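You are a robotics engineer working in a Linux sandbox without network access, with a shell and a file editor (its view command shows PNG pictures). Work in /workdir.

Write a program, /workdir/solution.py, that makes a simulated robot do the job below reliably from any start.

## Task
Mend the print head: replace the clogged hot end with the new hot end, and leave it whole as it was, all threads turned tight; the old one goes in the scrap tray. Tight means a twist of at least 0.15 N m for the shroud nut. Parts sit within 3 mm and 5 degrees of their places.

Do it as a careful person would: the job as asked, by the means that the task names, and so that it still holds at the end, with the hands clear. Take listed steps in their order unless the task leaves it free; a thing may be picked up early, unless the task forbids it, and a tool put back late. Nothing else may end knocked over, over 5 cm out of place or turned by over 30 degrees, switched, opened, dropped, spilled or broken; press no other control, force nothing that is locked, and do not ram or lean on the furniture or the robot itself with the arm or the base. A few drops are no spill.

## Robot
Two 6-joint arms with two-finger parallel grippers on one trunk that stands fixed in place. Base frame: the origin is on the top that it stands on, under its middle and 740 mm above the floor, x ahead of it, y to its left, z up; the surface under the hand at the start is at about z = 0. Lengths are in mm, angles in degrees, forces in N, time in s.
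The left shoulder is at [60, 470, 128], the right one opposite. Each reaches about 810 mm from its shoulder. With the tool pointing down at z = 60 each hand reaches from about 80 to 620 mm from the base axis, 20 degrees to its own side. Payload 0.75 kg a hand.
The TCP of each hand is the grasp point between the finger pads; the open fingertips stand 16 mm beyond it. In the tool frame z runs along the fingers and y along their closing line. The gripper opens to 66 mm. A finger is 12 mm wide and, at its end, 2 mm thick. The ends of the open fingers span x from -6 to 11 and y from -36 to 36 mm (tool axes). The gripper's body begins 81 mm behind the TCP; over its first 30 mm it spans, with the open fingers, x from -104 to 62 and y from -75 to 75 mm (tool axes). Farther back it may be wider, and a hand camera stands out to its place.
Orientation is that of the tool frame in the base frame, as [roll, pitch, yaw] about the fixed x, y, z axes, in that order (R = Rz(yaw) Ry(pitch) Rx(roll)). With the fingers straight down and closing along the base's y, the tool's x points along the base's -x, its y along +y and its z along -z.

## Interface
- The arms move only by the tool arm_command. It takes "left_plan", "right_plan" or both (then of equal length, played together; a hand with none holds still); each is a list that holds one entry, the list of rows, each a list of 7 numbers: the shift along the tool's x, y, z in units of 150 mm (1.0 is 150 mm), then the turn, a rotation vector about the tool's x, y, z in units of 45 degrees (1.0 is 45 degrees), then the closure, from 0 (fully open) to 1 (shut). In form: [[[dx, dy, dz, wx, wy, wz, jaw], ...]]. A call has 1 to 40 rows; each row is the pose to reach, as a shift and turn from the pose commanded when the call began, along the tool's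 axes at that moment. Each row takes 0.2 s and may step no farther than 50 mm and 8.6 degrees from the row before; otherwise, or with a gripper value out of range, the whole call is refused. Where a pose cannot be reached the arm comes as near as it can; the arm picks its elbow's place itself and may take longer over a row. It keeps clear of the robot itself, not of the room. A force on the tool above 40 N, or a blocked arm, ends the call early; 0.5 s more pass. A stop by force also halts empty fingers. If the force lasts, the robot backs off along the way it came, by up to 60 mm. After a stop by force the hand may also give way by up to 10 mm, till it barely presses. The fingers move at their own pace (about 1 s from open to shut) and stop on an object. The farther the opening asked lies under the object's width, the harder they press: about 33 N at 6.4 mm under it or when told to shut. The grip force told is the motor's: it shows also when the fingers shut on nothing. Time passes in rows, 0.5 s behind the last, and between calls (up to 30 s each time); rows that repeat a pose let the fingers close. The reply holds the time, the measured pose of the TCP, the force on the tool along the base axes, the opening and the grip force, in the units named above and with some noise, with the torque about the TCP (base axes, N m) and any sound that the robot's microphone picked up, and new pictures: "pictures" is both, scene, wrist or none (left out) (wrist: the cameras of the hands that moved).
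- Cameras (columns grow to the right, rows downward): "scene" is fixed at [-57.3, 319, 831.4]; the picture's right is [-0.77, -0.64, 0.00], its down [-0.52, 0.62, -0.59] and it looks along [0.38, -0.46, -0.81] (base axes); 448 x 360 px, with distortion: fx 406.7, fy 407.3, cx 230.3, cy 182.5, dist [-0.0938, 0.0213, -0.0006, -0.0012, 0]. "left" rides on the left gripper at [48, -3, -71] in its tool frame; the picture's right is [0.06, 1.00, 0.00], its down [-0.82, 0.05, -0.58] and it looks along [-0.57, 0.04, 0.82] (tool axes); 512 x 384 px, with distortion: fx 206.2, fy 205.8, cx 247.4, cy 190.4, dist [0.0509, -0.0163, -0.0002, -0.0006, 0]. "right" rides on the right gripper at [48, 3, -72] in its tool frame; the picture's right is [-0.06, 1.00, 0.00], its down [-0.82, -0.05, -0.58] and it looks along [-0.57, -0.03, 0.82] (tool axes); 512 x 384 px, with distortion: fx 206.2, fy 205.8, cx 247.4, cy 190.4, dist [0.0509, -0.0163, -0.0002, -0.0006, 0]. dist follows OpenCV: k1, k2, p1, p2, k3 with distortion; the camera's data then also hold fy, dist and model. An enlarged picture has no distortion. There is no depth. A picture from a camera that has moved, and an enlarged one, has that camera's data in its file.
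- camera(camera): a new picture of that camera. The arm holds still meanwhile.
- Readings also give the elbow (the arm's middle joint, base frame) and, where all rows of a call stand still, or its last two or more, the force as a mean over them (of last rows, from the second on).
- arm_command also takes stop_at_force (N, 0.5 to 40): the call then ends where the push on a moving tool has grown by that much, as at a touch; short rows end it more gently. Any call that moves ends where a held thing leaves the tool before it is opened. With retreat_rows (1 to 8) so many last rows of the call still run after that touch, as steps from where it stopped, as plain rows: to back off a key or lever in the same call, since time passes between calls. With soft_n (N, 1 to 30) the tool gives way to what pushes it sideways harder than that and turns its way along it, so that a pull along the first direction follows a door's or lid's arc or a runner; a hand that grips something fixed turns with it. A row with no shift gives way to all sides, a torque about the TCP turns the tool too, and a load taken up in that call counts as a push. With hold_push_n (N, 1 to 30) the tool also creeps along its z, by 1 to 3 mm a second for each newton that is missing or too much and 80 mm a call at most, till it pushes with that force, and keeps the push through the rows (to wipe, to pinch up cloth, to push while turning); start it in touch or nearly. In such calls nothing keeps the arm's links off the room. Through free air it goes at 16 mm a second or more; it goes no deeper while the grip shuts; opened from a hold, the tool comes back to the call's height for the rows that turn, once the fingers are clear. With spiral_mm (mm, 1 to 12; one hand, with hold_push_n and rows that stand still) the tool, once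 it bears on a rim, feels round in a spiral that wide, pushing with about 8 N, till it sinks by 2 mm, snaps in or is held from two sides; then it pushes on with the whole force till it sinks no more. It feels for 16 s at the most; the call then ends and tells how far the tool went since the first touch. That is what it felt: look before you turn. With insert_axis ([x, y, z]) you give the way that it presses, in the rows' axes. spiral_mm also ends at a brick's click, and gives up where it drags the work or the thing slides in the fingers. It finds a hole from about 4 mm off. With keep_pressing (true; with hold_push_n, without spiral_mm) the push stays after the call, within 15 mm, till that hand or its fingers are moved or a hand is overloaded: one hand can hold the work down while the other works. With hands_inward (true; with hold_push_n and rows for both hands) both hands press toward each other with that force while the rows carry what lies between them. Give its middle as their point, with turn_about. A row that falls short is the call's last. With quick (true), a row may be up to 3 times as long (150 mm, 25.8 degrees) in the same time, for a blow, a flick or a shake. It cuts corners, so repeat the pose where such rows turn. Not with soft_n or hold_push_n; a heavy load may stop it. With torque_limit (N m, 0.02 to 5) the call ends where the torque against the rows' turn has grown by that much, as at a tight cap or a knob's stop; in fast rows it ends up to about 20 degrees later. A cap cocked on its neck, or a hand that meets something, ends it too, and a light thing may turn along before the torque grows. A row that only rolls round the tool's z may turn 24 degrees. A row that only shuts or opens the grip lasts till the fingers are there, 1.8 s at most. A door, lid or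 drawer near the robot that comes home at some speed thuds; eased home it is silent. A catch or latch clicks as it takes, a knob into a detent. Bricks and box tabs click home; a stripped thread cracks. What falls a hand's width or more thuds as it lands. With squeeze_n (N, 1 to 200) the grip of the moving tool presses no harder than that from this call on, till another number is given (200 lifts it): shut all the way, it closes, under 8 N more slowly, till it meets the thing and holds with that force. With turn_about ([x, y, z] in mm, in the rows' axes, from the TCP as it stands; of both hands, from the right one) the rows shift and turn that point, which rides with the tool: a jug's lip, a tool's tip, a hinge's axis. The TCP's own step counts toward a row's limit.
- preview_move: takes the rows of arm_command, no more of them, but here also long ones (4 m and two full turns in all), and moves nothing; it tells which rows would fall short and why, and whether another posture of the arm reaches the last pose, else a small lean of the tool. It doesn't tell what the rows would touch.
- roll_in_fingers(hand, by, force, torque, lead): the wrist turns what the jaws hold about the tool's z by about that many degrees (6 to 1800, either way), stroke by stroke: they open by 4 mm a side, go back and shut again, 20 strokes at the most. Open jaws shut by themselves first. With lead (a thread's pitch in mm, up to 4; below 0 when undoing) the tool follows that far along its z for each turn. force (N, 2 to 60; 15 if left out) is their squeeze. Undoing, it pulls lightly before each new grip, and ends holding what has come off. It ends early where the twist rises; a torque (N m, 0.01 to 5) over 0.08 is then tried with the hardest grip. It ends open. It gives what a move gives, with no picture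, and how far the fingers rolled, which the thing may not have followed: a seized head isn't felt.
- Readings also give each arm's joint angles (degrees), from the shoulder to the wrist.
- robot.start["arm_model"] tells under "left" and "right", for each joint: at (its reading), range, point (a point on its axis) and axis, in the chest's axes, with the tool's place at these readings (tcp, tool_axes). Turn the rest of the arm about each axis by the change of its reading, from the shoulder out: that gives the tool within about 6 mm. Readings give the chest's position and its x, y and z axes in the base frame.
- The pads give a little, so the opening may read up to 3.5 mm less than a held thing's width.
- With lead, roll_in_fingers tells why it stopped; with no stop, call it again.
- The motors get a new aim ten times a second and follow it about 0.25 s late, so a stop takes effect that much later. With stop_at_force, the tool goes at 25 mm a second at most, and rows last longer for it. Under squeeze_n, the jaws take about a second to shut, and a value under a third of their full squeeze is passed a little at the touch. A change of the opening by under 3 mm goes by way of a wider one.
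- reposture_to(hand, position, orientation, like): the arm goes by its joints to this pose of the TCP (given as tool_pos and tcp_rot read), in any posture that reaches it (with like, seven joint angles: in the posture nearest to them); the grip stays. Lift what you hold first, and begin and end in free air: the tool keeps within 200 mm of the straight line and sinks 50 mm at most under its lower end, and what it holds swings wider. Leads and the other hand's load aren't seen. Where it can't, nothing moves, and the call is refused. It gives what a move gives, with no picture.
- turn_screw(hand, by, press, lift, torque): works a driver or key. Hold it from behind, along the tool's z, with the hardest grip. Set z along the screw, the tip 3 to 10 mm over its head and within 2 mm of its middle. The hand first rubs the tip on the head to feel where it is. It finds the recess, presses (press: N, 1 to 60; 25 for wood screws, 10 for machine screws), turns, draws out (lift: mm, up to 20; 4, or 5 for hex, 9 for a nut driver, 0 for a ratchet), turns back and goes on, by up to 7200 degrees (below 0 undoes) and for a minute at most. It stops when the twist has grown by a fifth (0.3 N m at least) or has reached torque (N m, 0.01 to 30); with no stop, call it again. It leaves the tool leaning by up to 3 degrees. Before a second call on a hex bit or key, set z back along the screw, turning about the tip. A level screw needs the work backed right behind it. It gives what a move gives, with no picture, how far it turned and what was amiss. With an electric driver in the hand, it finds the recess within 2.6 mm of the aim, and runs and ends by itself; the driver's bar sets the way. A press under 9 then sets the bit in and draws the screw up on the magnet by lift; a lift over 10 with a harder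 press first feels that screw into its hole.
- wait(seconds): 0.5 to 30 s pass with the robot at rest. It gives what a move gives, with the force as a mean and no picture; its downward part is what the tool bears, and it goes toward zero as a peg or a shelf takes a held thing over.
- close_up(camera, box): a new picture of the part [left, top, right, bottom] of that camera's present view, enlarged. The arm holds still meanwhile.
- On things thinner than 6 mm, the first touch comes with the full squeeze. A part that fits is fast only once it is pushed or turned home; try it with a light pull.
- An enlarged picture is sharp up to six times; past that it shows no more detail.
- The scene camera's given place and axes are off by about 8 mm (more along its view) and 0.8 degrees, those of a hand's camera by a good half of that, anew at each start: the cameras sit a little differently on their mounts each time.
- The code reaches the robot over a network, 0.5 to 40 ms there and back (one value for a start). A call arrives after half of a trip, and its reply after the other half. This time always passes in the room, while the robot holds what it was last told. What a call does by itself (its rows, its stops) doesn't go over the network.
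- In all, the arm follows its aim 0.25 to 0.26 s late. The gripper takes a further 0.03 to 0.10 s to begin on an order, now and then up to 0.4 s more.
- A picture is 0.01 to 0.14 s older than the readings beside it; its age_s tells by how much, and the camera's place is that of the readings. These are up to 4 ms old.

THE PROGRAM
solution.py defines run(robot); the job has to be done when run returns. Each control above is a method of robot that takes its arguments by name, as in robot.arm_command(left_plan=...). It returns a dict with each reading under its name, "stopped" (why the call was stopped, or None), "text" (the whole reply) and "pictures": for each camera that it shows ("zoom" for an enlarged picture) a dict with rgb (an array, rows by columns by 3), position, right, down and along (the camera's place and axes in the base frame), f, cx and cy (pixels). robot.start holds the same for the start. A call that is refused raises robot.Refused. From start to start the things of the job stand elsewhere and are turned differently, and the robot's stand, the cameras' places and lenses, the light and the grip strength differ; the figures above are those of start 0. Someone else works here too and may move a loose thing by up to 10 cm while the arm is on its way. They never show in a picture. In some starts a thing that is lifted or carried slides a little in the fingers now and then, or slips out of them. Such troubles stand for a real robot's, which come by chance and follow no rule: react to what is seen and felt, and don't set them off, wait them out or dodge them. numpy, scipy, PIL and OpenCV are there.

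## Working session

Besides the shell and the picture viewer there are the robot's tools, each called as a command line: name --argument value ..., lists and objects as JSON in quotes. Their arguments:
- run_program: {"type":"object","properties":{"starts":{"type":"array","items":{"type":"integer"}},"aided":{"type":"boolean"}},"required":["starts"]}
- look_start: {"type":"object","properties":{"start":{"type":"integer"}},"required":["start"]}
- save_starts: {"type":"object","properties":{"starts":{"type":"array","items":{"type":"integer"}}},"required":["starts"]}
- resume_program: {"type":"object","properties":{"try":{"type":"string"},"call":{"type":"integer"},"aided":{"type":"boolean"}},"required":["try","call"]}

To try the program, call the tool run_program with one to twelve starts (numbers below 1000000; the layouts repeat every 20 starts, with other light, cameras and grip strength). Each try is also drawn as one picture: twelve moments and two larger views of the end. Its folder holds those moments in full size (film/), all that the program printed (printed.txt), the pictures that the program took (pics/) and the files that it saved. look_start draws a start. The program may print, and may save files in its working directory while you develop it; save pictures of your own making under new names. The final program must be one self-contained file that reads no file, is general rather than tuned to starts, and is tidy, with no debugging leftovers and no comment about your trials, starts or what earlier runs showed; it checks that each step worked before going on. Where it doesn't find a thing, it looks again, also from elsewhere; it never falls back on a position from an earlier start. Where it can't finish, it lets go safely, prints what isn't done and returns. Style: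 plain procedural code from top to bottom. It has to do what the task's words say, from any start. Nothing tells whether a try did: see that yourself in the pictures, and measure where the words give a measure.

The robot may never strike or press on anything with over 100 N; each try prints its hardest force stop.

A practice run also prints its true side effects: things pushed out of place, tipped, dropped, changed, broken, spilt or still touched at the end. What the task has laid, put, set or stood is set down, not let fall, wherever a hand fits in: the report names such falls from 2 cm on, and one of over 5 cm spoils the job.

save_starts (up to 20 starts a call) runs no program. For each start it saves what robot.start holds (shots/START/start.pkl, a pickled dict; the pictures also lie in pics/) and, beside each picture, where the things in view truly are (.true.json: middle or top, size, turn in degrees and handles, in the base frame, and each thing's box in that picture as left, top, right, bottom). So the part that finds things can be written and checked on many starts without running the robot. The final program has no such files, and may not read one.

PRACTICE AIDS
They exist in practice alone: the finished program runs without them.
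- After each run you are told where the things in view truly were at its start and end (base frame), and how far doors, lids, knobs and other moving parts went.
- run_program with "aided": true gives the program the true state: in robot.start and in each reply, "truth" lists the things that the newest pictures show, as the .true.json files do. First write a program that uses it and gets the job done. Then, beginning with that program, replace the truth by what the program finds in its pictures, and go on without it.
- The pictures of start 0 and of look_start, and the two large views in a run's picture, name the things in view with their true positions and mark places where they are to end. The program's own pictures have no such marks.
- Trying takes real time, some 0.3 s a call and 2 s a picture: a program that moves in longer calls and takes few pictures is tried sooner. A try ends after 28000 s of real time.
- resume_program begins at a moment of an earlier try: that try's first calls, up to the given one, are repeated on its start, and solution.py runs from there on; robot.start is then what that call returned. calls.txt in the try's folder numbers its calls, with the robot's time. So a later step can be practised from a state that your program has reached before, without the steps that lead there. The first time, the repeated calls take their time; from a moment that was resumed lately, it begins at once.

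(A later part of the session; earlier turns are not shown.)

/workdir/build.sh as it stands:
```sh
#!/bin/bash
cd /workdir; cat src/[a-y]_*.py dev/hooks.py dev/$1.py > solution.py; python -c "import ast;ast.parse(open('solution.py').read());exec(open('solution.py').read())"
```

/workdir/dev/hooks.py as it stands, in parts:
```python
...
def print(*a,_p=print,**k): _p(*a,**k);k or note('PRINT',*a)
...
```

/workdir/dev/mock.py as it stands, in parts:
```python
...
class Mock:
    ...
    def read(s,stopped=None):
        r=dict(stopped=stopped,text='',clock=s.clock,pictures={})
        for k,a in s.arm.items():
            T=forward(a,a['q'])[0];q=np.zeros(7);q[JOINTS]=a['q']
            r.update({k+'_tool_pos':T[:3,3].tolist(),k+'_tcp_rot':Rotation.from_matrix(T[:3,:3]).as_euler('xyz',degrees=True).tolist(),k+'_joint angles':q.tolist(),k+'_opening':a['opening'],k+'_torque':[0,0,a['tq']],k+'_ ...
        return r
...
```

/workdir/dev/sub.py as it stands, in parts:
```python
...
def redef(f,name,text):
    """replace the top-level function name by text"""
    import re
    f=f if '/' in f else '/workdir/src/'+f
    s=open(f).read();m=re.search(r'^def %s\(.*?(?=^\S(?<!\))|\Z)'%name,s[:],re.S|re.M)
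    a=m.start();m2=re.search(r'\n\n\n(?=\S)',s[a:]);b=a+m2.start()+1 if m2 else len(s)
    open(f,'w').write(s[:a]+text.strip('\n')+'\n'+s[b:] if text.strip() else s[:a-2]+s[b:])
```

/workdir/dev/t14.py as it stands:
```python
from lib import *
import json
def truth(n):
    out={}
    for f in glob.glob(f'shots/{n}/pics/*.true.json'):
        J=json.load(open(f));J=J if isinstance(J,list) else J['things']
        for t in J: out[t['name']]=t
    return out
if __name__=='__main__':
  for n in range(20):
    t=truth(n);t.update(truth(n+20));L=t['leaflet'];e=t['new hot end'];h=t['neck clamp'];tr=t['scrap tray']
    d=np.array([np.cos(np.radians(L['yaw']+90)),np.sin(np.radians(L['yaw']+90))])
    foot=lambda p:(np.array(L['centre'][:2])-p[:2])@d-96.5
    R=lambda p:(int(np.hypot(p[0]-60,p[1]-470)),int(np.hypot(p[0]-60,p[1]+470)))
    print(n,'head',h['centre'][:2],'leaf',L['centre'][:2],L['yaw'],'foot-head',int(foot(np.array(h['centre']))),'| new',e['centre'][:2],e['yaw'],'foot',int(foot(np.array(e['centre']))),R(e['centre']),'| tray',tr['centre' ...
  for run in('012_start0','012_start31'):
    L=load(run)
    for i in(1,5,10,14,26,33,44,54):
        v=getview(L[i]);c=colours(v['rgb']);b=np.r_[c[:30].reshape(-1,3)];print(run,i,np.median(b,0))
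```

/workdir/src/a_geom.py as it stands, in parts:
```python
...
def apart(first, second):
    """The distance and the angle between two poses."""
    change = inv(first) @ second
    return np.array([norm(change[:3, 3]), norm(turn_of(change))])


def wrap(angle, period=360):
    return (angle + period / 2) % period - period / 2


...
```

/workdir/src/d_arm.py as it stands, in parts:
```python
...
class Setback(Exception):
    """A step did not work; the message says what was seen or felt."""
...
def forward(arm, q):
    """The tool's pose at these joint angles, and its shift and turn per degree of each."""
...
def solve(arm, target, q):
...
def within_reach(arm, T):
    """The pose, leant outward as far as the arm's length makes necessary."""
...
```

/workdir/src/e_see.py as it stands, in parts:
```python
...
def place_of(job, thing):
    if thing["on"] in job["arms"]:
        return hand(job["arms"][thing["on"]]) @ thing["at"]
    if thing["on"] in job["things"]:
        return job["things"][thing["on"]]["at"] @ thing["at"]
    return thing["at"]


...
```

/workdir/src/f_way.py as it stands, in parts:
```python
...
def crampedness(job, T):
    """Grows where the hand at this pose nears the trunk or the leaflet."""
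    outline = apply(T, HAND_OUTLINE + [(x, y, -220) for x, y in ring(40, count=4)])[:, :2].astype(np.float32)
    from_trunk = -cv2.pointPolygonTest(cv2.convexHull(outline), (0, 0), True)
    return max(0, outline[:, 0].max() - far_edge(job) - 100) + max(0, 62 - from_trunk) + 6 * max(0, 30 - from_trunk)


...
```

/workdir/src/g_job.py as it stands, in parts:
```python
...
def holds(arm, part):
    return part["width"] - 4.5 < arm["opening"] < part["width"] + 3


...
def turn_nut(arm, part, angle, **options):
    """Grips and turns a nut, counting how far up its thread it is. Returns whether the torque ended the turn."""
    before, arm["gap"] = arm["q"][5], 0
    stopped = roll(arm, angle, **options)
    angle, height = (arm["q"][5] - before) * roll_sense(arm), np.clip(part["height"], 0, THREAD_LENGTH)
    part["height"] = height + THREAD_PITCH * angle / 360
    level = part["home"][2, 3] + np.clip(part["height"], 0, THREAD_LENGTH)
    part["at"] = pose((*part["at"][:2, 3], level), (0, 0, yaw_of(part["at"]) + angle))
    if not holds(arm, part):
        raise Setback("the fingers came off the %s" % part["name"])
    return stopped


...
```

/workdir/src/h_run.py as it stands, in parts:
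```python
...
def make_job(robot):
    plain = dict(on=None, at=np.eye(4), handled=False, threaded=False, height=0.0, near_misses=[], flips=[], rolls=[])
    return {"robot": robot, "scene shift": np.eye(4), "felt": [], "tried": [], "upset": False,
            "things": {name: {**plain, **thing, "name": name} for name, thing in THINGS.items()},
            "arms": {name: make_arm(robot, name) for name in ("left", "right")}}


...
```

```bash
cd /workdir; ls -dt /tmp/mock*; d=$(ls -dt /tmp/mock* | head -1); grep -n "DEVFLIP" $d/notes.txt | cut -c1-200; cat dev/mock.py | head -150
```

```text
/tmp/mock0
/tmp/mock18
/tmp/mock5
/tmp/mock17
/tmp/mock12
95:[84 139s] PRINT DEVFLIP right nut
111:[98 167s] PRINT DEVFLIP over astray 91.0 []
157:[134 242s] PRINT DEVFLIP left nut
173:[150 271s] PRINT DEVFLIP over None 103.0 []
193:[166 293s] PRINT DEVFLIP shroud
209:[180 318s] PRINT DEVFLIP over astray 91.0 []
229:[197 345s] PRINT DEVFLIP fan
245:[211 371s] PRINT DEVFLIP over astray 91.0 []
265:[227 395s] PRINT DEVFLIP clamp
295:[244 419s] PRINT DEVFLIP over astray 7.0 []
"""Kinematic stand-in for the robot, to catch logic errors offline: python dev/mock.py START [events]"""
import os,sys
os.environ['OMP_NUM_THREADS']='1';os.environ['OPENBLAS_NUM_THREADS']='1'
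os.chdir('/workdir')
from lib import *
from t14 import truth
LOBE=body(prism(ORANGE,ring(10.49+.47*np.cos(np.arange(48)*np.pi/3),count=48)[[-2,-1,0,1,2,22,23,24,25,26]],4.2,13.67),prism(ORANGE,ring(10.05,count=24),4.2,13.67))
class Mock:
    class Refused(Exception): pass
    def __init__(s,n,events=None):
        s.start=pickle.load(open(f'shots/{n}/start.pkl','rb'));s.start.pop('truth',None);t=truth(n);t.update(truth((n+20)%40));s.rng=np.random.default_rng(n)
        s.H=pose((*t['neck clamp']['centre'][:2],0));s.clock=0;s.events=events;s.n=0
        s.T={k:s.H@v['home'] for k,v in THINGS.items() if 'home' in v};s.T['head']=s.H
        e=t['new hot end'];s.T['new hot end']=pose(e['centre'],(0,0,e['yaw']+90))@pose((4,0,-11))
        e=t['scrap tray'];s.T['tray']=pose((*e['centre'][:2],0),(0,0,e['yaw']))
        s.arm={k:make_arm(s,k) for k in('left','right')};s.th={'left nut':0.,'right nut':0.}
        for a in s.arm.values(): a.update(bias=s.rng.normal(0,1,6)*[.4,.4,.4,1,1,1],held=None,tq=0.)
    def read(s,stopped=None):
        r=dict(stopped=stopped,text='',clock=s.clock,pictures={})
        for k,a in s.arm.items():
            T=forward(a,a['q'])[0];q=np.zeros(7);q[JOINTS]=a['q']
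            r.update({k+'_tool_pos':T[:3,3].tolist(),k+'_tcp_rot':Rotation.from_matrix(T[:3,:3]).as_euler('xyz',degrees=True).tolist(),k+'_joint angles':q.tolist(),k+'_opening':a['opening'],k+'_torque':[0,0,a['tq']],k+'_wrist_force':[0,0,0],k+'_finger_force':0})
        return r
    def wait(s,seconds): s.clock+=seconds;return s.read()
    def drop(s,a):
        n=a['held'];a['held']=None;T=s.T[n];h=s.H@THINGS[n]['home'];e=inv(h)@T
        if norm(e[:2,3])<3: s.T[n]=h@pose((0,0,min(5,s.th.get(n,0))),(0,0,yaw_of(e) if n in s.th else 0));return
        k=np.abs(T[2,:3]).argmax();up=T[:3,k]*np.sign(T[2,k]);c=apply(T,THINGS[n]['shape']['corners']).mean(0)
        T=pose(c,unit(np.cross(up,(0,0,1)))*np.degrees(np.arccos(min(1,up[2]))))@pose(-c)@T
        z=4*(np.abs((inv(s.T['tray'])@T)[:2,3])<(50,70)).all()-apply(T,THINGS[n]['shape']['corners'])[:,2].min()
        if z<-10 or z>8: print('MOCK fall',n,z)
        s.T[n]=raised(T,z)
    def arm_command(s,torque_limit=None,squeeze_n=None,**k):
        (name,rows),=[(a[:-5],b[0]) for a,b in k.items() if a.endswith('_plan')];a=s.arm[name];B=forward(a,a['aim'])[0];prev=np.eye(4);s.n+=1;stopped=None
        assert 1<=len(rows)<=40
        for r in rows:
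            X=pose(np.array(r[:3])*150,np.array(r[3:6])*45);d=inv(prev)@X;prev=X;w=turn_of(d)
            if norm(d[:3,3])>50 or (norm(w)>8.6 and not(norm(w[:2])<.01 and norm(w)<=24.01)): raise s.Refused('row too long %s %s'%(d[:3,3],w))
        for r in rows:
            X=B@pose(np.array(r[:3])*150,np.array(r[3:6])*45);a['aim']=solve(a,X,a['aim']);s.clock+=.2;before=hand(a)
            if abs(a['aim'][5])>175.5: print('MOCK q6 limit',a['aim'])
            c=a['aim']-a['sag'];a['q']=np.clip(a['q'],c-a['drag'],c+a['drag']);gap=66*(1-r[6])
            if a['held'] and gap>a['opening']: s.drop(a)
            if not a['held']:
                for n,t in THINGS.items():
                    if 'width' not in t: continue
                    c=apply(inv(before)@s.T[n],t['shape']['samples'][:,0]);c=c[(c[:,2]<16)&(np.abs(c[:,0]-3)<(9 if n=="shroud" else 21))]
                    if len(c) and abs(c[:,1].min()+c[:,1].max())<8 and c[:,0].min()<6 and c[:,0].max()>0:
                        w=np.ptp(c[:,1]);w=t['width'] if n=='shroud' or abs(w-t['width'])<3 else w
                        if gap<w<a['opening']: a.update(held=n,G=inv(before)@s.T[n],opening=w-.8);break
                if not a['held']: a['opening']=gap;a['tq']=0.
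            if a['held']:
                n=a['held'];T=hand(a)@a['G'];h=s.H@THINGS[n]['home'];e=inv(h)@T
                if n in s.th and norm(e[:2,3])<4 and (e[2,3]<6 or s.th[n]<4.8):
                    s.th[n]=min(5,s.th[n]+.8*yaw_of(hand(a)@inv(before))/360)
                    if s.th[n]<4.8 or e[2,3]<5:
                        T=raised(T,max(0,s.th[n])-e[2,3]);a['q']=solve(a,T@inv(a['G']),a['q']+a['bias'])-a['bias']
                    a['tq']=max(0,.3-s.th[n])*.55+(s.th[n]<0)*.2
                    if s.th[n]<0: T=T@pose(turn=(0,0,-s.th[n]*450));s.th[n]=0;a['G']=inv(hand(a))@T
                    if torque_limit and a['tq']>torque_limit: stopped='torque'
                elif n not in s.th and norm(e[:2,3])<4 and e[2,3]<0:
                    T=raised(T,-e[2,3]);a['q']=solve(a,T@inv(a['G']),a['q']+a['bias'])-a['bias']
                s.T[n]=T
            if s.events: stopped=s.events(s,a) or stopped
            if stopped: break
        s.clock+=.5
        return s.read(stopped)
    def close_up(s,camera,box):
        p=dict(s.start['pictures'][camera]);h,w=p['rgb'].shape[:2];z=w/(box[2]-box[0])
        p.update(f=p['f']*z,cx=(p['cx']-box[0])*z,cy=(p['cy']-box[1])*z);p.pop('dist');v=make_view(p)
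        sc=[(THINGS[n]['shape'],T) for n,T in s.T.items()]+[(LOBE,s.T[n]@pose(turn=(0,0,45*k))) for n in s.th for k in range(4)]
        if camera in s.arm: a=s.arm[camera];v['T']=hand(a)@a['mount'];sc.append((fingers(a['opening']),hand(a)))
        eye=v['T'][:3,3];rays=rays_of(v,np.stack(np.meshgrid(np.arange(w),np.arange(h)),-1));D=np.full((h,w),np.inf);C=np.tile(PAINTS[0],(h,w,1))
        for sh,T in sc:
            o=apply(inv(T),eye)
            for so in sh['solids']:
                px=project(v,apply(T,so['corners']));x0,y0=np.clip(px.min(0),0,(w,h)).astype(int);x1,y1=np.clip(px.max(0)+2,0,(w,h)).astype(int)
                if x1<=x0 or y1<=y0: continue
                sl=rays[y0:y1,x0:x1]@(T[:3,:3]@so['normals'].T)+1e-12;re=(so['offsets']-so['normals']@o)/sl;en=np.where(sl<0,re,0);f=en.argmax(-1);en=en.max(-1)
                hit=(en<np.where(sl>0,re,np.inf).min(-1))&(en<D[y0:y1,x0:x1]);D[y0:y1,x0:x1][hit]=en[hit]
                C[y0:y1,x0:x1][hit]=PAINTS[so['paint']]+np.outer((so['normals']@T[:3,:3].T@(.1,.15,.4))[f[hit]]-.3,(0,0,1))
        g=C[...,2]-(C[...,0]+C[...,1])/3
        p['rgb']=np.clip(cv2.GaussianBlur(np.exp(np.stack([g+C[...,0],g,g+C[...,1]],-1))-15,(0,0),.7),0,255).astype(np.uint8)
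        r=s.read();r['pictures']={'zoom':p};return r
if __name__=='__main__':
    n=int(sys.argv[1]);ev=None
    if len(sys.argv)>2: import events;ev=eval('events.'+sys.argv[2])
    m=Mock(n,ev);src=open('solution.py').read();d=f'/tmp/mock{n}';os.system(f'rm -rf {d};mkdir {d}');os.chdir(d);ns={};exec(compile(src,'/workdir/solution.py','exec'),ns);ns['run'](m)
    print('mock',n,'t %.0f calls %d'%(m.clock,m.n),{k:round(float(norm((inv(m.H@v['home'])@m.T[k])[:3,3])),1) for k,v in THINGS.items() if 'home' in v},'in tray',(inv(m.T['tray'])@m.T['clogged hot end'])[:3,3],m.th)
```

```bash
cd /workdir; sed -n 265,300p /tmp/mock0/notes.txt | cut -c1-220; cat dev/ov.py
```

```text
[227 395s] PRINT DEVFLIP clamp
[228 398s] move l [277.1 237.1  69.8] [  -0.1   -0.1 -135.2] err [-0.2 -0.1 -0.1] 
[229 398s] measure #72 clamp(table) 0.86 o1.00 -> [-0.  -0.   0.1] [ 0.1 -0.   0. ]
[230 399s] move l [277.1 237.1  41.8] [  -0.1   -0.  -135.1] err [-0.1 -0.1 -0.2] 
[231 399s] measure #73 clamp(table) 0.86 o0.99 -> [0. 0. 0.] [-0.  -0.1 -0. ]
[232 401s] move l [277.1 237.   23.4] [  -0.1   -0.  -135.1] err [-0.1 -0.2 -0.1] 
[232 401s] settle err [-0.1 -0.2 -0.1] [-0.1  0.1 -0. ]
[234 404s] move l [277.2 237.   35.3] [  -0.1   -0.1 -135.1] err [ 0.  -0.  -0.1] F[0, 0, 0] T[0, 0, 0.0] op 13.2 ff 0
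[234 404s] pick_up === left clamp on left [ 3.8 -0.  23.4] [-127.2 -127.2    0.1]
[235 410s] move l [251.  235.4  49.4] [-52.2  21.6 -41.6] err [-0.2 -0.5  0.2] 
[236 410s] measure #74 clamp(left) 0.87 o0.99 -> [-0.  0.  0.] [-0.1 -0.2  0. ]
[237 412s] move l [251.1 235.4  32.3] [-52.3  21.7 -41.6] err [-0.2 -0.4  0.2] F[0, 0, 0] T[0, 0, 0.0] op 13.2 ff 0
[238 414s] move l [251.2 235.4  15.3] [-52.3  21.7 -41.6] err [-0.1 -0.4  0.2] F[0, 0, 0] T[0, 0, 0.0] op 13.2 ff 0
[240 417s] move l [265.1 248.8  15.5] [-52.4  21.7 -41.7] err [-0.1 -0.5  0.2] F[0, 0, 0] T[0, 0, 0.0] op 26.0 ff 0
[241 419s] move l [284.8 268.1  34.9] [-52.6  21.7 -41.8] err [-0.1 -0.4  0.1] 
[242 419s] measure #75 clamp(astray) 0.62 0.6 o0.78 -> [-2.1  0.2  0.4] [-0.5 -0.2  0. ]
[244 419s] measure #77 clamp(None) o0.94 0.82 o0.98 -> [-4.8 -0.6 -3.2] [-3.4  5.3  4.6]
[244 419s] measure #77 clamp(None) 0.85 o0.97 -> [-8.3 -1.5 -3. ] [ -2.9   6.3 -23.9]
[244 419s] measure #77 clamp(None) 0.7 0.79 o0.97 -> [-1.3  4.4 -3.6] [-3.9  4.6 33.1]
[244 419s] measure #77 clamp(None) o0.98 0.86 o0.99 -> [ 0.2  0.  -0. ] [-0.2  0.1  0.3]
[244 419s] measure #77 clamp(None) 0.86 o0.99 -> [ 0.2 -0.3 -0. ] [-0.2 -0.1 -0.3]
[244 419s] measure #77 clamp(None) 0.73 0.71 o0.95 -> [-7.8  1.4 -1.9] [  1.2  -6.5 -18.5]
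[244 419s] measure #77 clamp(None) 0.72 0.72 o0.94 -> [-7.7 -0.   2.5] [ 1.7  9.4 18.5]
[244 419s] measure #77 clamp(None) 0.44 0.54 -> NONE
[244 419s] measure #77 clamp(None) 0.84 o0.97 -> [-4.1 -0.3  2.8] [-4.5 -6.3 -5.9]
[244 419s] measure #77 clamp(None) 0.84 o0.98 -> [-4.3  0.4 -2.8] [-4.5  6.2  5.8]
[244 419s] measure #77 clamp(None) 0.54 0.58 -> NONE
[244 419s] measure #77 clamp(None) 0.86 o0.99 -> [ 4.7 -0.1  3.5] [-0.2 24.   0.4]
[244 419s] measure #77 clamp(None) 0.6 0.88 o0.85 -> [-10.1   6.4   2.4] [-2.1  7.  -7.8]
[244 419s] set_down === left clamp on astray [237.7 226.   -2.9] [-6.3  3.3 50.8]
[244 419s] PRINT DEVFLIP over astray 7.0 []
[244 419s] STEP True
[244 419s] CHECKPOINT bring clogged hot end tray
[245 426s] move l [276.9  59.9  94.6] [ -0.1   0.1 180. ] err [0.2 0.1 0.7] 
[246 426s] measure #78 clogged hot end(head) 0.97 o0.96 -> [-0.  -0.1 -0.1] [ 0.   0.1 -0. ]
[247 426s] measure #79 head(table) 0.96 -> [-0.  -0.   0.1] [-0.  0. -0.]
from t22 import *
ims=[];ids=[]
for a in sys.argv[2:]:
    run,i=a.split(':');l=load(run)[int(i)];job,v=mkjob(l)
    for k,t in job['things'].items(): t['name']=k
    if 'meas' in l:
        m=l['meas'][-1];t=job['things'][m['name']];T=m['guess'] if m['seen'] is None else m['seen']
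        ims.append(overlay(v,moved(T,pieces(job,t)),surroundings(job,t,v),s=1.5 if 0 else 2))
    else: ims.append(overlay(v,[],s=2))
    ids.append(a)
im=mont(ims,int(sys.argv[1]),ids);k=min(1,1600/im.shape[1])
cv2.imwrite('m1.png',cv2.resize(im,None,fx=k,fy=k,interpolation=cv2.INTER_AREA))
```

```bash
cd /workdir; cat > /tmp/st.py <<'E'
import re,glob,collections,numpy as np
D=collections.defaultdict(list)
for f in glob.glob('runs/02[01]_*/notes.txt')+glob.glob('runs/019_*/notes.txt'):
    for l in open(f):
        m=re.match(r'\[\d+ \d+s\] measure #\d+ (.*)\((\w+)\) (.*) -> (.*)',l)
        if m and m[4]!='NONE':
            s=[float(x) for x in m[3].split() if x[0]!='o']
            on=m[2] if m[2] not in('left','right') else 'hand'
            D[(m[1].replace('left ','').replace('right ',''),on)].append(max(s))
for k in sorted(D): print(k,len(D[k]),np.percentile(D[k],[0,5,25,50]).round(2))
E
python /tmp/st.py
```

```text
('clamp', 'None') 15 [0.69 0.69 0.69 0.86]
('clamp', 'astray') 52 [0.64 0.75 0.9  0.95]
('clamp', 'hand') 69 [0.64 0.82 0.91 0.92]
('clamp', 'head') 42 [0.83 0.85 0.91 0.92]
('clamp', 'table') 40 [0.82 0.9  0.93 0.96]
('clogged hot end', 'None') 197 [0.6  0.64 0.73 0.81]
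('clogged hot end', 'astray') 38 [0.79 0.82 0.87 0.89]
('clogged hot end', 'hand') 37 [0.82 0.83 0.85 0.88]
('clogged hot end', 'head') 40 [0.82 0.84 0.88 0.89]
('clogged hot end', 'table') 43 [0.84 0.9  0.92 0.93]
('clogged hot end', 'tray') 4 [0.77 0.77 0.79 0.8 ]
('fan', 'None') 26 [0.71 0.74 0.83 0.85]
('fan', 'astray') 41 [0.84 0.84 0.89 0.95]
('fan', 'hand') 84 [0.65 0.87 0.96 0.97]
('fan', 'head') 44 [0.89 0.91 0.94 0.96]
('fan', 'table') 44 [0.8  0.83 0.85 0.89]
('head', 'None') 45 [0.81 0.83 0.86 0.9 ]
('head', 'table') 1075 [0.68 0.78 0.86 0.89]
('new hot end', 'None') 77 [0.61 0.73 0.83 0.88]
('new hot end', 'astray') 35 [0.71 0.74 0.88 0.91]
('new hot end', 'hand') 71 [0.73 0.84 0.89 0.93]
('new hot end', 'table') 66 [0.73 0.8  0.94 0.96]
('nut', 'None') 68 [0.6  0.62 0.67 0.7 ]
('nut', 'astray') 96 [0.61 0.82 0.87 0.9 ]
('nut', 'hand') 138 [0.64 0.76 0.79 0.81]
('nut', 'head') 393 [0.77 0.81 0.86 0.89]
('nut', 'table') 87 [0.62 0.84 0.87 0.89]
('shroud', 'None') 26 [0.61 0.62 0.78 0.8 ]
('shroud', 'astray') 46 [0.84 0.87 0.89 0.9 ]
('shroud', 'hand') 63 [0.81 0.83 0.88 0.91]
('shroud', 'head') 42 [0.85 0.88 0.91 0.92]
('shroud', 'table') 44 [0.82 0.83 0.86 0.89]
('tray', 'None') 83 [0.61 0.65 0.8  0.88]
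('tray', 'table') 25 [0.77 0.78 0.81 0.85]
```

```bash
cd /workdir; cat dev/sub.py; python - <<'E'
import sys;sys.path.insert(0,'dev')
p='src/g_job.py';s=open(p).read()
a='''    if not holds(arm, part):
        raise Setback("the fingers missed the %s" % part["name"])
'''
b='''    if not holds(arm, part):
        part.update(at=place_of(job, part), on=None)
        raise Setback("the fingers missed the %s" % part["name"])
'''
assert a in s;open(p,'w').write(s.replace(a,b))
p='src/h_run.py';s=open(p).read()
a='''    plain = dict(on=None, at=np.eye(4), handled=False, threaded=False, height=0.0, near_misses=[], flips=[], rolls=[])
'''
b='''    plain = dict(threaded=False, near_misses=[], flips=[], rolls=[],
                 on=None, at=np.eye(4), handled=False, dropped=False, tries=0, height=0.0)
'''
assert a in s;open(p,'w').write(s.replace(a,b))
E
./build.sh x12; nproc; cd dev; (timeout 560 python mock.py 0 > /tmp/m0.txt 2>&1 &  timeout 560 python mock.py 5 > /tmp/m5.txt 2>&1; wait); tail -n 15 /tmp/m0.txt /tmp/m5.txt
```

```text
def sub(f,a,b):
    f=f if '/' in f else '/workdir/src/'+f
    s=open(f).read();assert a in s,(f,a);open(f,'w').write(s.replace(a,b))
def redef(f,name,text):
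    """replace the top-level function name by text"""
    import re
    f=f if '/' in f else '/workdir/src/'+f
    s=open(f).read();m=re.search(r'^def %s\(.*?(?=^\S(?<!\))|\Z)'%name,s[:],re.S|re.M)
    a=m.start();m2=re.search(r'\n\n\n(?=\S)',s[a:]);b=a+m2.start()+1 if m2 else len(s)
    open(f,'w').write(s[:a]+text.strip('\n')+'\n'+s[b:] if text.strip() else s[:a-2]+s[b:])
2
==> /tmp/m0.txt <==
Setback: the fingers missed the clamp.
The print head is mended.
mock 0 t 1054 calls 439 {'left nut': 0.0, 'right nut': 0.0, 'shroud': 0.0, 'fan': 0.0, 'clamp': 0.0, 'clogged hot end': 281.6, 'new hot end': 0.0} in tray [-0.16  0.14  3.9 ] {'left nut': 0, 'right nut': 0}

==> /tmp/m5.txt <==
```

```bash
cd /workdir; grep "PRINT\|CHECK" /tmp/mock5/notes.txt | cut -c1-150 | head -50; wc -l /tmp/mock5/notes.txt
```

```text
[0 0s] CHECKPOINT survey 
[45 63s] CHECKPOINT bring right nut table
[86 147s] PRINT DEVFLIP right nut
[101 177s] PRINT DEVFLIP over astray 91.0 []
[101 177s] CHECKPOINT bring left nut table
[137 250s] PRINT DEVFLIP left nut
[152 279s] PRINT DEVFLIP over astray 91.0 []
[152 279s] CHECKPOINT bring shroud table
[168 302s] PRINT DEVFLIP shroud
[182 325s] PRINT DEVFLIP over astray 90.0 []
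[182 325s] CHECKPOINT bring fan table
[198 348s] PRINT DEVFLIP fan
[212 373s] PRINT DEVFLIP over astray 91.0 []
[212 373s] CHECKPOINT bring clamp table
[228 396s] PRINT DEVFLIP clamp
[245 419s] PRINT DEVFLIP over astray 7.0 []
[245 419s] CHECKPOINT bring clogged hot end tray
[264 449s] CHECKPOINT bring new hot end head
[288 479s] CHECKPOINT bring clamp head
[298 497s] PRINT Setback: the fingers missed the clamp.
[466 748s] PRINT Setback: the clamp won't stay where it is put.
[627 980s] PRINT Setback: the clamp won't stay where it is put.
[788 1213s] PRINT Setback: the clamp won't stay where it is put.
1152 /tmp/mock5/notes.txt
```

```bash
cd /workdir; awk '{n=substr($1,2)+0} n>=298 && n<=345' /tmp/mock5/notes.txt | grep -v "settle\|!!" | cut -c1-150
```

```text
[298 497s] PRINT Setback: the fingers missed the clamp.
[300 501s] move l [166.2 303.9 115.1] [ -3.6  -1.2 -44.8] err [-0.   0.2  0.1] F[0, 0, 0] T[0, 0, 0.0] op 12.000000000000004 ff 0
[301 504s] move l [174.9 305.1 170.2] [-0.  -0.   0.1] err [-0.1  0.4  0.2] 
[303 504s] measure #98 clamp(None) o0.91 0.71 0.71 o0.98 -> [ 0.1 -0.1 -0.8] [1.2 6.6 0.3]
[303 504s] measure #98 clamp(None) o0.99 0.98 o0.98 -> [ 0.3 -0.1 -0.1] [-0.  -0.1 -0.6]
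[304 506s] move l [174.7 335.6 195.2] [-0.1 -0.1  0.2] err [-0.2  0.5  0.1] 
[305 506s] measure #99 clamp(astray) 1.0 o0.99 -> [-0.1 -0.  -0.1] [-0.  -0.1  0.6]
[305 506s] find clamp astray [158.8 298.6   6.7] [-35.7  84.6  34.8]
[307 515s] move l [146.1 322.4  74.1] [-22.    9.  133.7] err [ 0.1 -0.  -0. ] 
[308 515s] measure #100 clamp(astray) 1.0 o1.00 -> [-0.5  0.1 -0.2] [-0.  -0.1  0.3]
[309 517s] move l [152.4 315.7  48.1] [-21.6   8.7 133.8] err [ 0.1 -0.2 -0. ] 
[310 517s] measure #101 clamp(astray) 1.0 o1.00 -> [-0.1 -0.   0. ] [-0.  -0.1  0.3]
[311 519s] move l [159.7 308.6  17.7] [-21.4   8.4 133.8] err [ 0.1 -0.2 -0.1] 
[313 522s] move l [159.9 308.4  29.7] [-21.4   8.4 133.8] err [ 0.2 -0.2 -0. ] F[0, 0, 0] T[0, 0, 0.0] op 13.2 ff 0
[313 522s] pick_up === left clamp on left [ 2.8  7.9 11.9] [ 59.8 -82.3  82.4]
[314 530s] move l [201.6 -49.5  55.1] [-23.8 -29.  174.3] err [0.2 0.1 1.4] 
[315 530s] measure #102 clamp(left) 1.0 o0.99 -> [ 0.2 -0.1 -0. ] [ 0.  -0.   0.3]
[316 532s] move l [201.4 -49.5  37.7] [-23.6 -30.5 173.7] err [0.  0.2 0.9] F[0, 0, 0] T[0, 0, 0.0] op 13.2 ff 0
[317 535s] move l [201.2 -49.6  20.7] [-23.3 -31.9 173.3] err [-0.2  0.1  0.9] F[0, 0, 0] T[0, 0, 0.0] op 13.2 ff 0
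[319 538s] move l [192.2 -61.1  52.1] [-25.2 -24.7 175.1] err [-0.1  0.3  0.7] 
[320 538s] measure #103 clamp(astray) 0.69 0.69 o0.88 -> [ 2.6 -0.3 -1.4] [-0.3  0.1 -1.8]
[322 538s] measure #105 clamp(None) o0.92 0.67 0.66 o0.97 -> [0.  2.3 0.9] [-1.7  4.3 -3. ]
[322 538s] measure #105 clamp(None) 0.1 0.09 -> NONE
[322 538s] measure #105 clamp(None) 0.08 0.07 -> NONE
[322 538s] measure #105 clamp(None) o0.86 0.89 o0.99 -> [ 2.7 -0.3 -1.7] [ 2.3 24.3 -0.6]
[322 538s] measure #105 clamp(None) 0.61 0.61 o0.97 -> [ 0.9 -0.4 -2.7] [ 1.9 -5.2 -1.7]
[322 538s] measure #105 clamp(None) 0.62 0.62 o0.98 -> [1.1 0.6 2.6] [1.9 8.2 1.7]
[322 538s] measure #105 clamp(None) 0.63 0.75 o0.94 -> [-0.4 -0.7 -0.4] [ -2.2 -19.9  10.7]
[322 538s] measure #105 clamp(None) 0.76 0.56 o0.92 -> [1.5 0.9 0.2] [-2.2 14.3 -9.4]
[322 538s] measure #105 clamp(None) 0.72 0.72 o0.92 -> [ -3.   -3.1 -10.1] [-1.9  2.6  2.9]
[322 538s] measure #105 clamp(None) 0.9 o0.99 -> [ 0.5 -0.5  0. ] [ 2.4 -0.3  0.1]
[322 538s] set_down === left clamp on astray [207.1 -53.7   6.5] [-69.8  68.7  70.2]
[323 540s] move l [182.  -46.3  74.7] [  27.8    0.7 -176.9] err [-0.   0.1  0.5] 
[324 540s] measure #106 clamp(astray) 1.0 o1.00 -> [-0.2 -0.  -0.2] [ 0.  -0.2 -0.3]
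[325 542s] move l [190.5 -46.4  48.2] [  28.2    1.  -176.8] err [0.  0.1 0.5] 
[326 542s] measure #107 clamp(astray) 1.0 o1.00 -> [ 0. -0.  0.] [-0.  -0.   0.3]
[327 544s] move l [200.5 -46.1  17.5] [  27.8    1.  -176.9] err [ 0.  -0.   0.3] 
[329 546s] move l [200.7 -46.1  29.7] [  27.9    1.  -176.8] err [ 0.2 -0.1  0.2] F[0, 0, 0] T[0, 0, 0.0] op 13.2 ff 0
[329 546s] pick_up === left clamp on left [ 2.9  8.  12.3] [ 59.8 -82.3  82.3]
[330 554s] move l [201.3 -50.6  53.3] [-25.1 -28.7 175.3] err [0.1 0.1 0.4] 
[331 554s] measure #108 clamp(left) 1.0 o0.99 -> [ 0. -0.  0.] [0. 0. 0.]
[332 556s] move l [201.1 -50.7  36.1] [-24.7 -30.2 174.8] err [-0.1 -0.   0.3] F[0, 0, 0] T[0, 0, 0.0] op 13.2 ff 0
[333 559s] move l [200.9 -50.6  19. ] [-24.5 -31.  174.6] err [-0.3  0.   0.1] F[0, 0, 0] T[0, 0, 0.0] op 13.2 ff 0
[335 562s] move l [191.7 -62.   49.8] [-26.2 -24.4 176.2] err [-0.1  0.1  0.1] 
[336 562s] measure #109 clamp(astray) 0.71 0.71 o0.88 -> [ 1.1 -0.3 -0.8] [0.1 0.1 0.8]
[338 562s] measure #111 clamp(None) o0.94 0.65 0.66 o0.97 -> [-0.1  1.5  1.4] [-2.   3.8 -2.2]
[338 562s] measure #111 clamp(None) 0.08 0.06 -> NONE
[338 562s] measure #111 clamp(None) 0.07 0.06 -> NONE
[338 562s] measure #111 clamp(None) o0.93 0.72 0.73 o0.92 -> [-3.1  3.   9.9] [-1.9 -2.5 -1.9]
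[338 562s] measure #111 clamp(None) 0.63 0.8 o0.95 -> [-0.7  2.  -0.3] [-0.6 -0.5 -8.8]
[338 562s] measure #111 clamp(None) 0.72 0.72 o0.92 -> [-3.1 -3.  -9.9] [-1.9  2.5  1.9]
[338 562s] measure #111 clamp(None) 0.89 o0.99 -> [0.4 0.7 0.2] [ 1.4  0.4 -0.1]
[338 562s] measure #111 clamp(None) 0.9 o0.99 -> [ 0.4 -0.4 -0.3] [ 1.4 -0.3  0.1]
[338 562s] set_down === left clamp on astray [207.3 -54.7   6.6] [-70.6  68.1  71.1]
[339 564s] move l [182.  -48.   74.3] [  27.7    1.1 -175.8] err [-0.  0. -0.] 
[340 564s] measure #112 clamp(astray) 1.0 o1.00 -> [-0.1 -0.  -0.2] [ 0.  -0.1 -0.3]
[341 566s] move l [190.4 -47.8  47.6] [  28.1    1.2 -175.7] err [-0.  0. -0.] 
[342 566s] measure #113 clamp(astray) 1.0 o1.00 -> [-0. -0.  0.] [ 0.  -0.2  0.2]
[343 568s] move l [200.5 -47.3  17.2] [  27.7    1.4 -175.8] err [-0. -0. -0.] 
[345 571s] move l [200.7 -47.4  29.3] [  27.8    1.4 -175.7] err [ 0.2 -0.1  0.1] F[0, 0, 0] T[0, 0, 0.0] op 13.2 ff 0
[345 571s] pick_up === left clamp on left [ 3.  8. 12.] [ 59.8 -82.3  82.3]
```

```bash
cd /workdir/dev; python - <<'E'
from sub import *
redef('f_way.py','awkwardness','''
def awkwardness(job, arm, T):
    """Grows where a tool pose is cramped or nears the arm's limits."""
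    q = solve(arm, within_reach(arm, T), arm["q"])
    distance, angle = apart(T, forward(arm, q)[0])
    limits = distance + angle / 4 + max(0, abs(wrap(q[5])) - 162)
    return (crampedness(job, T) + 20 * limits + 0.02 * abs(wrap(q[5]) - arm["q"][5])
            + max(0, abs(q[3]) - 45) + 2 * max(0, 25 - q[4]))
''')
E
cd ..; ./build.sh x12; cd dev; (timeout 400 python mock.py 7 > /tmp/m0.txt 2>&1 &  timeout 400 python mock.py 5 > /tmp/m5.txt 2>&1; wait); tail -n 15 /tmp/m0.txt /tmp/m5.txt;  grep -h "PRINT" /tmp/mock[57]/notes.txt | cut -c1-150 | head -50
```

```text
==> /tmp/m0.txt <==
Setback: the fingers missed the clamp.
The print head is mended.
mock 7 t 999 calls 422 {'left nut': 0.0, 'right nut': 0.0, 'shroud': 0.0, 'fan': 0.0, 'clamp': 0.0, 'clogged hot end': 298.6, 'new hot end': 0.0} in tray [-0.44 -0.03  3.9 ] {'left nut': 0, 'right nut': 0}

==> /tmp/m5.txt <==
Setback: the fingers missed the clamp.
The print head is mended.
mock 5 t 1058 calls 444 {'left nut': 0.0, 'right nut': 0.0, 'shroud': 0.0, 'fan': 0.0, 'clamp': 0.0, 'clogged hot end': 271.9, 'new hot end': 0.0} in tray [-0.12 -0.02  3.9 ] {'left nut': 0, 'right nut': 0}
[86 147s] PRINT DEVFLIP right nut
[101 177s] PRINT DEVFLIP over astray 91.0 []
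[137 250s] PRINT DEVFLIP left nut
[152 279s] PRINT DEVFLIP over astray 91.0 []
[168 302s] PRINT DEVFLIP shroud
[182 325s] PRINT DEVFLIP over astray 90.0 []
[198 348s] PRINT DEVFLIP fan
[212 373s] PRINT DEVFLIP over astray 91.0 []
[228 396s] PRINT DEVFLIP clamp
[245 419s] PRINT DEVFLIP over astray 7.0 []
[298 497s] PRINT Setback: the fingers missed the clamp.
[646 1058s] PRINT The print head is mended.
[84 138s] PRINT DEVFLIP right nut
[98 167s] PRINT DEVFLIP over astray 91.0 []
[134 242s] PRINT DEVFLIP left nut
[148 267s] PRINT DEVFLIP over astray 91.0 []
[165 294s] PRINT DEVFLIP shroud
[179 318s] PRINT DEVFLIP over astray 90.0 []
[195 339s] PRINT DEVFLIP fan
[209 362s] PRINT DEVFLIP over astray 91.0 []
[225 385s] PRINT DEVFLIP clamp
[242 408s] PRINT DEVFLIP over astray 7.0 []
[312 527s] PRINT Setback: the fingers missed the clamp.
[622 999s] PRINT The print head is mended.
```

run_program --starts '[0,5,7]' --aided true

```text
start 0: the program ran to its end; ended at 1432 s after 683 calls; force stops 1, the hardest at 40 N; side effects: none; picture: runs/022_start0/film.png
truly, at the start (base frame, mm): new hot end middle [399.0, -24.0, 11.0], turned 178.0 degrees; neck clamp middle [307.0, 60.0, 43.0], turned -90.0 degrees; cooling fan middle [279.0, 60.0, 46.0], turned -90.0 degrees; fan shroud middle [282.0, 60.0, 46.0], turned -90.0 degrees; shroud nut middle [307.0, 89.0, 62.0], turned -90.0 degrees; shroud nut middle [307.0, 31.0, 62.0], turned -90.0 degrees; clogged hot end middle [275.0, 60.0, 29.0], turned -90.0 degrees; scrap top [252.0, -220.0, 4.0], turned -117.0 degrees; scrap tray middle [252.0, -220.0, 12.0], turned -117.0 degrees; leaflet middle [566.0, 5.0, 133.0], turned -94.0 degrees
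truly, at the end (base frame, mm): new hot end middle [275.0, 60.0, 29.0], turned -90.0 degrees; neck clamp middle [160.0, 283.0, 7.0], turned -77.0 degrees; cooling fan middle [235.0, 242.0, 20.0], turned -46.0 degrees; fan shroud middle [112.0, 118.0, 9.0], turned -91.0 degrees; shroud nut middle [299.0, 171.0, 11.0], turned -26.0 degrees; shroud nut middle [222.0, 184.0, 11.0], turned -63.0 degrees; clogged hot end middle [248.0, -217.0, 15.0], turned -117.0 degrees; scrap top [253.0, -220.0, 4.0], turned -117.0 degrees; scrap tray middle [253.0, -220.0, 12.0], turned -117.0 degrees
Setback: stopped in row 5 (left hand): the force on the tool passed its limit at 40 N (the readings are from after the stop); the commanded pose is now the measured one.
Setback: stopped in row 9 (right hand): the held thing left the tool; the commanded pose is now the measured one.
Setback: the left arm fell short.
Setback: the clamp lies elsewhere now.
Setback: the left arm fell short.
Setback: the clamp lies elsewhere now.
Setback: the left arm fell short.
Setback: the left arm fell short.
Setback: the left arm fell short.
Setback: the left arm fell short.
Setback: the left arm fell short.
Setback: the left arm fell short.
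Setback: the left arm fell short.
Setback: the left arm fell short.
Setback: the left arm fell short.
Setback: the left arm fell short.
Setback: the left arm fell short.
Setback: the left arm fell short.
Setback: the left arm fell short.
Setback: the left arm fell short.
Setback: the left arm fell short.
Setback: the left arm fell short.
Not done: fit the clamp; fit the fan; fit the shroud; tighten the left nut; tighten the right nut; check the tray.

start 5: the program ran to its end; ended at 1088 s after 553 calls; force stops 0; side effects: ph clamp is still touched; picture: runs/022_start5/film.png
truly, at the start (base frame, mm): new hot end middle [195.0, -86.0, 11.0], turned -82.0 degrees; neck clamp middle [207.0, 60.0, 43.0], turned -90.0 degrees; cooling fan middle [179.0, 60.0, 46.0], turned -90.0 degrees; fan shroud middle [182.0, 60.0, 46.0], turned -90.0 degrees; shroud nut middle [207.0, 89.0, 62.0], turned -90.0 degrees; shroud nut middle [207.0, 31.0, 62.0], turned -90.0 degrees; clogged hot end middle [175.0, 60.0, 29.0], turned -90.0 degrees; scrap top [30.0, -167.0, 4.0], turned 147.0 degrees; leaflet middle [400.0, 5.0, 133.0], turned -94.0 degrees; scrap tray middle [30.0, -167.0, 12.0], turned 147.0 degrees
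truly, at the end (base frame, mm): new hot end middle [175.0, 60.0, 29.0], turned -90.0 degrees; neck clamp middle [119.0, 270.0, 40.0], turned -65.0 degrees; cooling fan middle [187.0, 211.0, 20.0], turned -44.0 degrees; fan shroud middle [150.0, 168.0, 10.0], turned -42.0 degrees; shroud nut middle [108.0, 174.0, 11.0], turned 61.0 degrees; clogged hot end middle [27.0, -168.0, 15.0], turned -33.0 degrees; scrap top [30.0, -166.0, 4.0], turned 147.0 degrees; scrap tray middle [30.0, -166.0, 12.0], turned 147.0 degrees; leaflet middle [400.0, 5.0, 133.0], turned -94.0 degrees
Setback: the left arm fell short.
Setback: the left arm fell short.
Setback: the left arm fell short.
Setback: the left arm fell short.
Setback: the left arm fell short.
Setback: the left arm fell short.
Setback: the left arm fell short.
Setback: the left arm fell short.
Setback: the left arm fell short.
Setback: the left arm fell short.
Setback: the left arm fell short.
Setback: the left arm fell short.
Setback: the left arm fell short.
Setback: the left arm fell short.
Setback: the left arm fell short.
Setback: the left arm fell short.
Setback: the left arm fell short.
Setback: the left arm fell short.
Setback: the left arm fell short.
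Setback: the left arm fell short.
Setback: the left arm fell short.
Setback: the left arm fell short.
Setback: the left arm fell short.
Setback: the left arm fell short.
Setback: the left arm fell short.
Setback: the left arm fell short.
Setback: the left arm fell short.
Setback: the left arm fell short.
Setback: the left arm fell short.
Setback: the left arm fell short.
Setback: the left arm fell short.
Setback: the left arm fell short.
Setback: the left arm fell short.
Setback: the left arm fell short.
Setback: the left arm fell short.
Setback: the left arm fell short.
Setback: the left arm fell short.
Setback: the left arm fell short.
Setback: the left arm fell short.
Setback: the left arm fell short.
Not done: fit the clamp; fit the fan; fit the shroud; tighten the left nut; tighten the right nut; check the tray; take the hands away.

start 7: the program ran to its end; ended at 1242 s after 667 calls; force stops 0; side effects: none; picture: runs/022_start7/film.png
truly, at the start (base frame, mm): new hot end middle [184.0, -41.0, 11.0], turned 132.0 degrees; neck clamp middle [357.0, 60.0, 43.0], turned -90.0 degrees; cooling fan middle [329.0, 60.0, 46.0], turned -90.0 degrees; fan shroud middle [332.0, 60.0, 46.0], turned -90.0 degrees; shroud nut middle [357.0, 89.0, 62.0], turned -90.0 degrees; shroud nut middle [357.0, 31.0, 62.0], turned -90.0 degrees; clogged hot end middle [325.0, 60.0, 29.0], turned -90.0 degrees; scrap top [262.0, -231.0, 4.0], turned -78.0 degrees; scrap tray middle [262.0, -231.0, 12.0], turned -78.0 degrees; leaflet middle [580.0, 44.0, 133.0], turned -95.0 degrees
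truly, at the end (base frame, mm): new hot end middle [325.0, 60.0, 29.0], turned -90.0 degrees; neck clamp middle [357.0, 60.0, 43.0], turned -90.0 degrees; cooling fan middle [329.0, 60.0, 46.0], turned -90.0 degrees; fan shroud middle [333.0, 60.0, 46.0], turned -90.0 degrees; shroud nut middle [357.0, 89.0, 62.0], turned -74.0 degrees; shroud nut middle [357.0, 31.0, 62.0], turned 130.0 degrees; clogged hot end middle [259.0, -231.0, 15.0], turned -77.0 degrees; scrap top [262.0, -231.0, 4.0], turned -78.0 degrees; scrap tray middle [262.0, -231.0, 12.0], turned -78.0 degrees
Setback: the shroud didn't come along.
The print head is mended.
```

```bash
cd /workdir; for s in 0 5; do grep -n "PRINT\|STOP\|SOUND" runs/022_start$s/notes.txt | grep -v torque | head -22 | cut -c1-170; done; ls runs/022_start5 | grep -v "^s[0-9]"
```

```text
99:[87 202s] PRINT DEVFLIP right nut
115:[104 238s] PRINT DEVFLIP over astray 91.0 [([307.0, 89.0, 62.0], -90.0, 0), ([222.0, 184.0, 11.0], -63.0, 90)]
161:[144 323s] PRINT DEVFLIP left nut
177:[159 355s] PRINT DEVFLIP over astray 93.0 [([299.0, 171.0, 11.0], -26.0, 90), ([222.0, 184.0, 11.0], -63.0, 90)]
197:[176 384s] PRINT DEVFLIP shroud
207:[186 402s] STOP arm_command stopped in row 5 (left hand): the force on the tool passed its limit at 40 N (the readings are from after the 
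211:[186 402s] PRINT DEVFLIP over table 0.0 [([119.0, 116.0, 9.0], -88.0, 1), ([299.0, 171.0, 11.0], -26.0, 90), ([222.0, 184.0, 11.0], -63.0, 90)]
212:[186 402s] PRINT Setback: stopped in row 5 (left hand): the force on the tool passed its limit at 40 N (the readings are from after the stop); the commanded pose is n
237:[209 440s] PRINT DEVFLIP fan
253:[224 469s] PRINT DEVFLIP over astray 92.0 [([235.0, 242.0, 20.0], -46.0, 90), ([112.0, 118.0, 9.0], -91.0, 0)]
273:[242 500s] PRINT DEVFLIP clamp
296:[260 526s] PRINT DEVFLIP over astray 90.0 [([299.0, 248.0, 7.0], -45.0, 90)]
345:[307 619s] STOP arm_command stopped in row 9 (right hand): the held thing left the tool; the commanded pose is now the measured one
348:[307 619s] PRINT Setback: stopped in row 9 (right hand): the held thing left the tool; the commanded pose is now the measured one.
466:[432 850s] PRINT Setback: the left arm fell short.
483:[437 860s] PRINT Setback: the clamp lies elsewhere now.
607:[551 1127s] PRINT Setback: the left arm fell short.
617:[556 1137s] PRINT Setback: the clamp lies elsewhere now.
635:[573 1176s] PRINT Setback: the left arm fell short.
642:[579 1187s] PRINT Setback: the left arm fell short.
648:[584 1196s] PRINT Setback: the left arm fell short.
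693:[618 1274s] PRINT Setback: the left arm fell short.
107:[101 228s] PRINT DEVFLIP right nut
131:[126 269s] PRINT DEVFLIP over astray 90.0 [([207.0, 89.0, 62.0], -91.0, 0), ([163.0, 172.0, 11.0], 138.0, 90)]
181:[167 383s] PRINT DEVFLIP left nut
197:[184 418s] PRINT DEVFLIP over astray 93.0 [([114.0, 178.0, 11.0], 87.0, 90), ([163.0, 172.0, 11.0], 138.0, 90)]
217:[201 450s] PRINT DEVFLIP shroud
236:[218 478s] PRINT DEVFLIP over None 86.0 [([150.0, 168.0, 10.0], -42.0, 0), ([108.0, 174.0, 11.0], 61.0, 90), ([153.0, 160.0, 7.0], 126.0, 0)]
256:[236 509s] PRINT DEVFLIP fan
272:[250 536s] PRINT DEVFLIP over astray 91.0 [([187.0, 211.0, 20.0], -44.0, 90), ([150.0, 168.0, 10.0], -42.0, 0)]
292:[269 567s] PRINT DEVFLIP clamp
315:[287 595s] PRINT DEVFLIP over astray 90.0 [([117.0, 263.0, 7.0], -45.0, 90)]
412:[378 764s] PRINT Setback: the left arm fell short.
416:[381 771s] PRINT Setback: the left arm fell short.
420:[384 778s] PRINT Setback: the left arm fell short.
426:[389 787s] PRINT Setback: the left arm fell short.
430:[392 795s] PRINT Setback: the left arm fell short.
434:[395 803s] PRINT Setback: the left arm fell short.
438:[398 810s] PRINT Setback: the left arm fell short.
442:[401 817s] PRINT Setback: the left arm fell short.
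446:[404 824s] PRINT Setback: the left arm fell short.
452:[409 833s] PRINT Setback: the left arm fell short.
458:[414 841s] PRINT Setback: the left arm fell short.
464:[419 850s] PRINT Setback: the left arm fell short.
calls.txt
ck_000.pkl
ck_056.pkl
ck_126.pkl
ck_184.pkl
ck_218.pkl
ck_250.pkl
ck_287.pkl
ck_309.pkl
ck_346.pkl
ck_457.pkl
film
film.png
log.pkl
notes.txt
pics
printed.txt
solution.py
```

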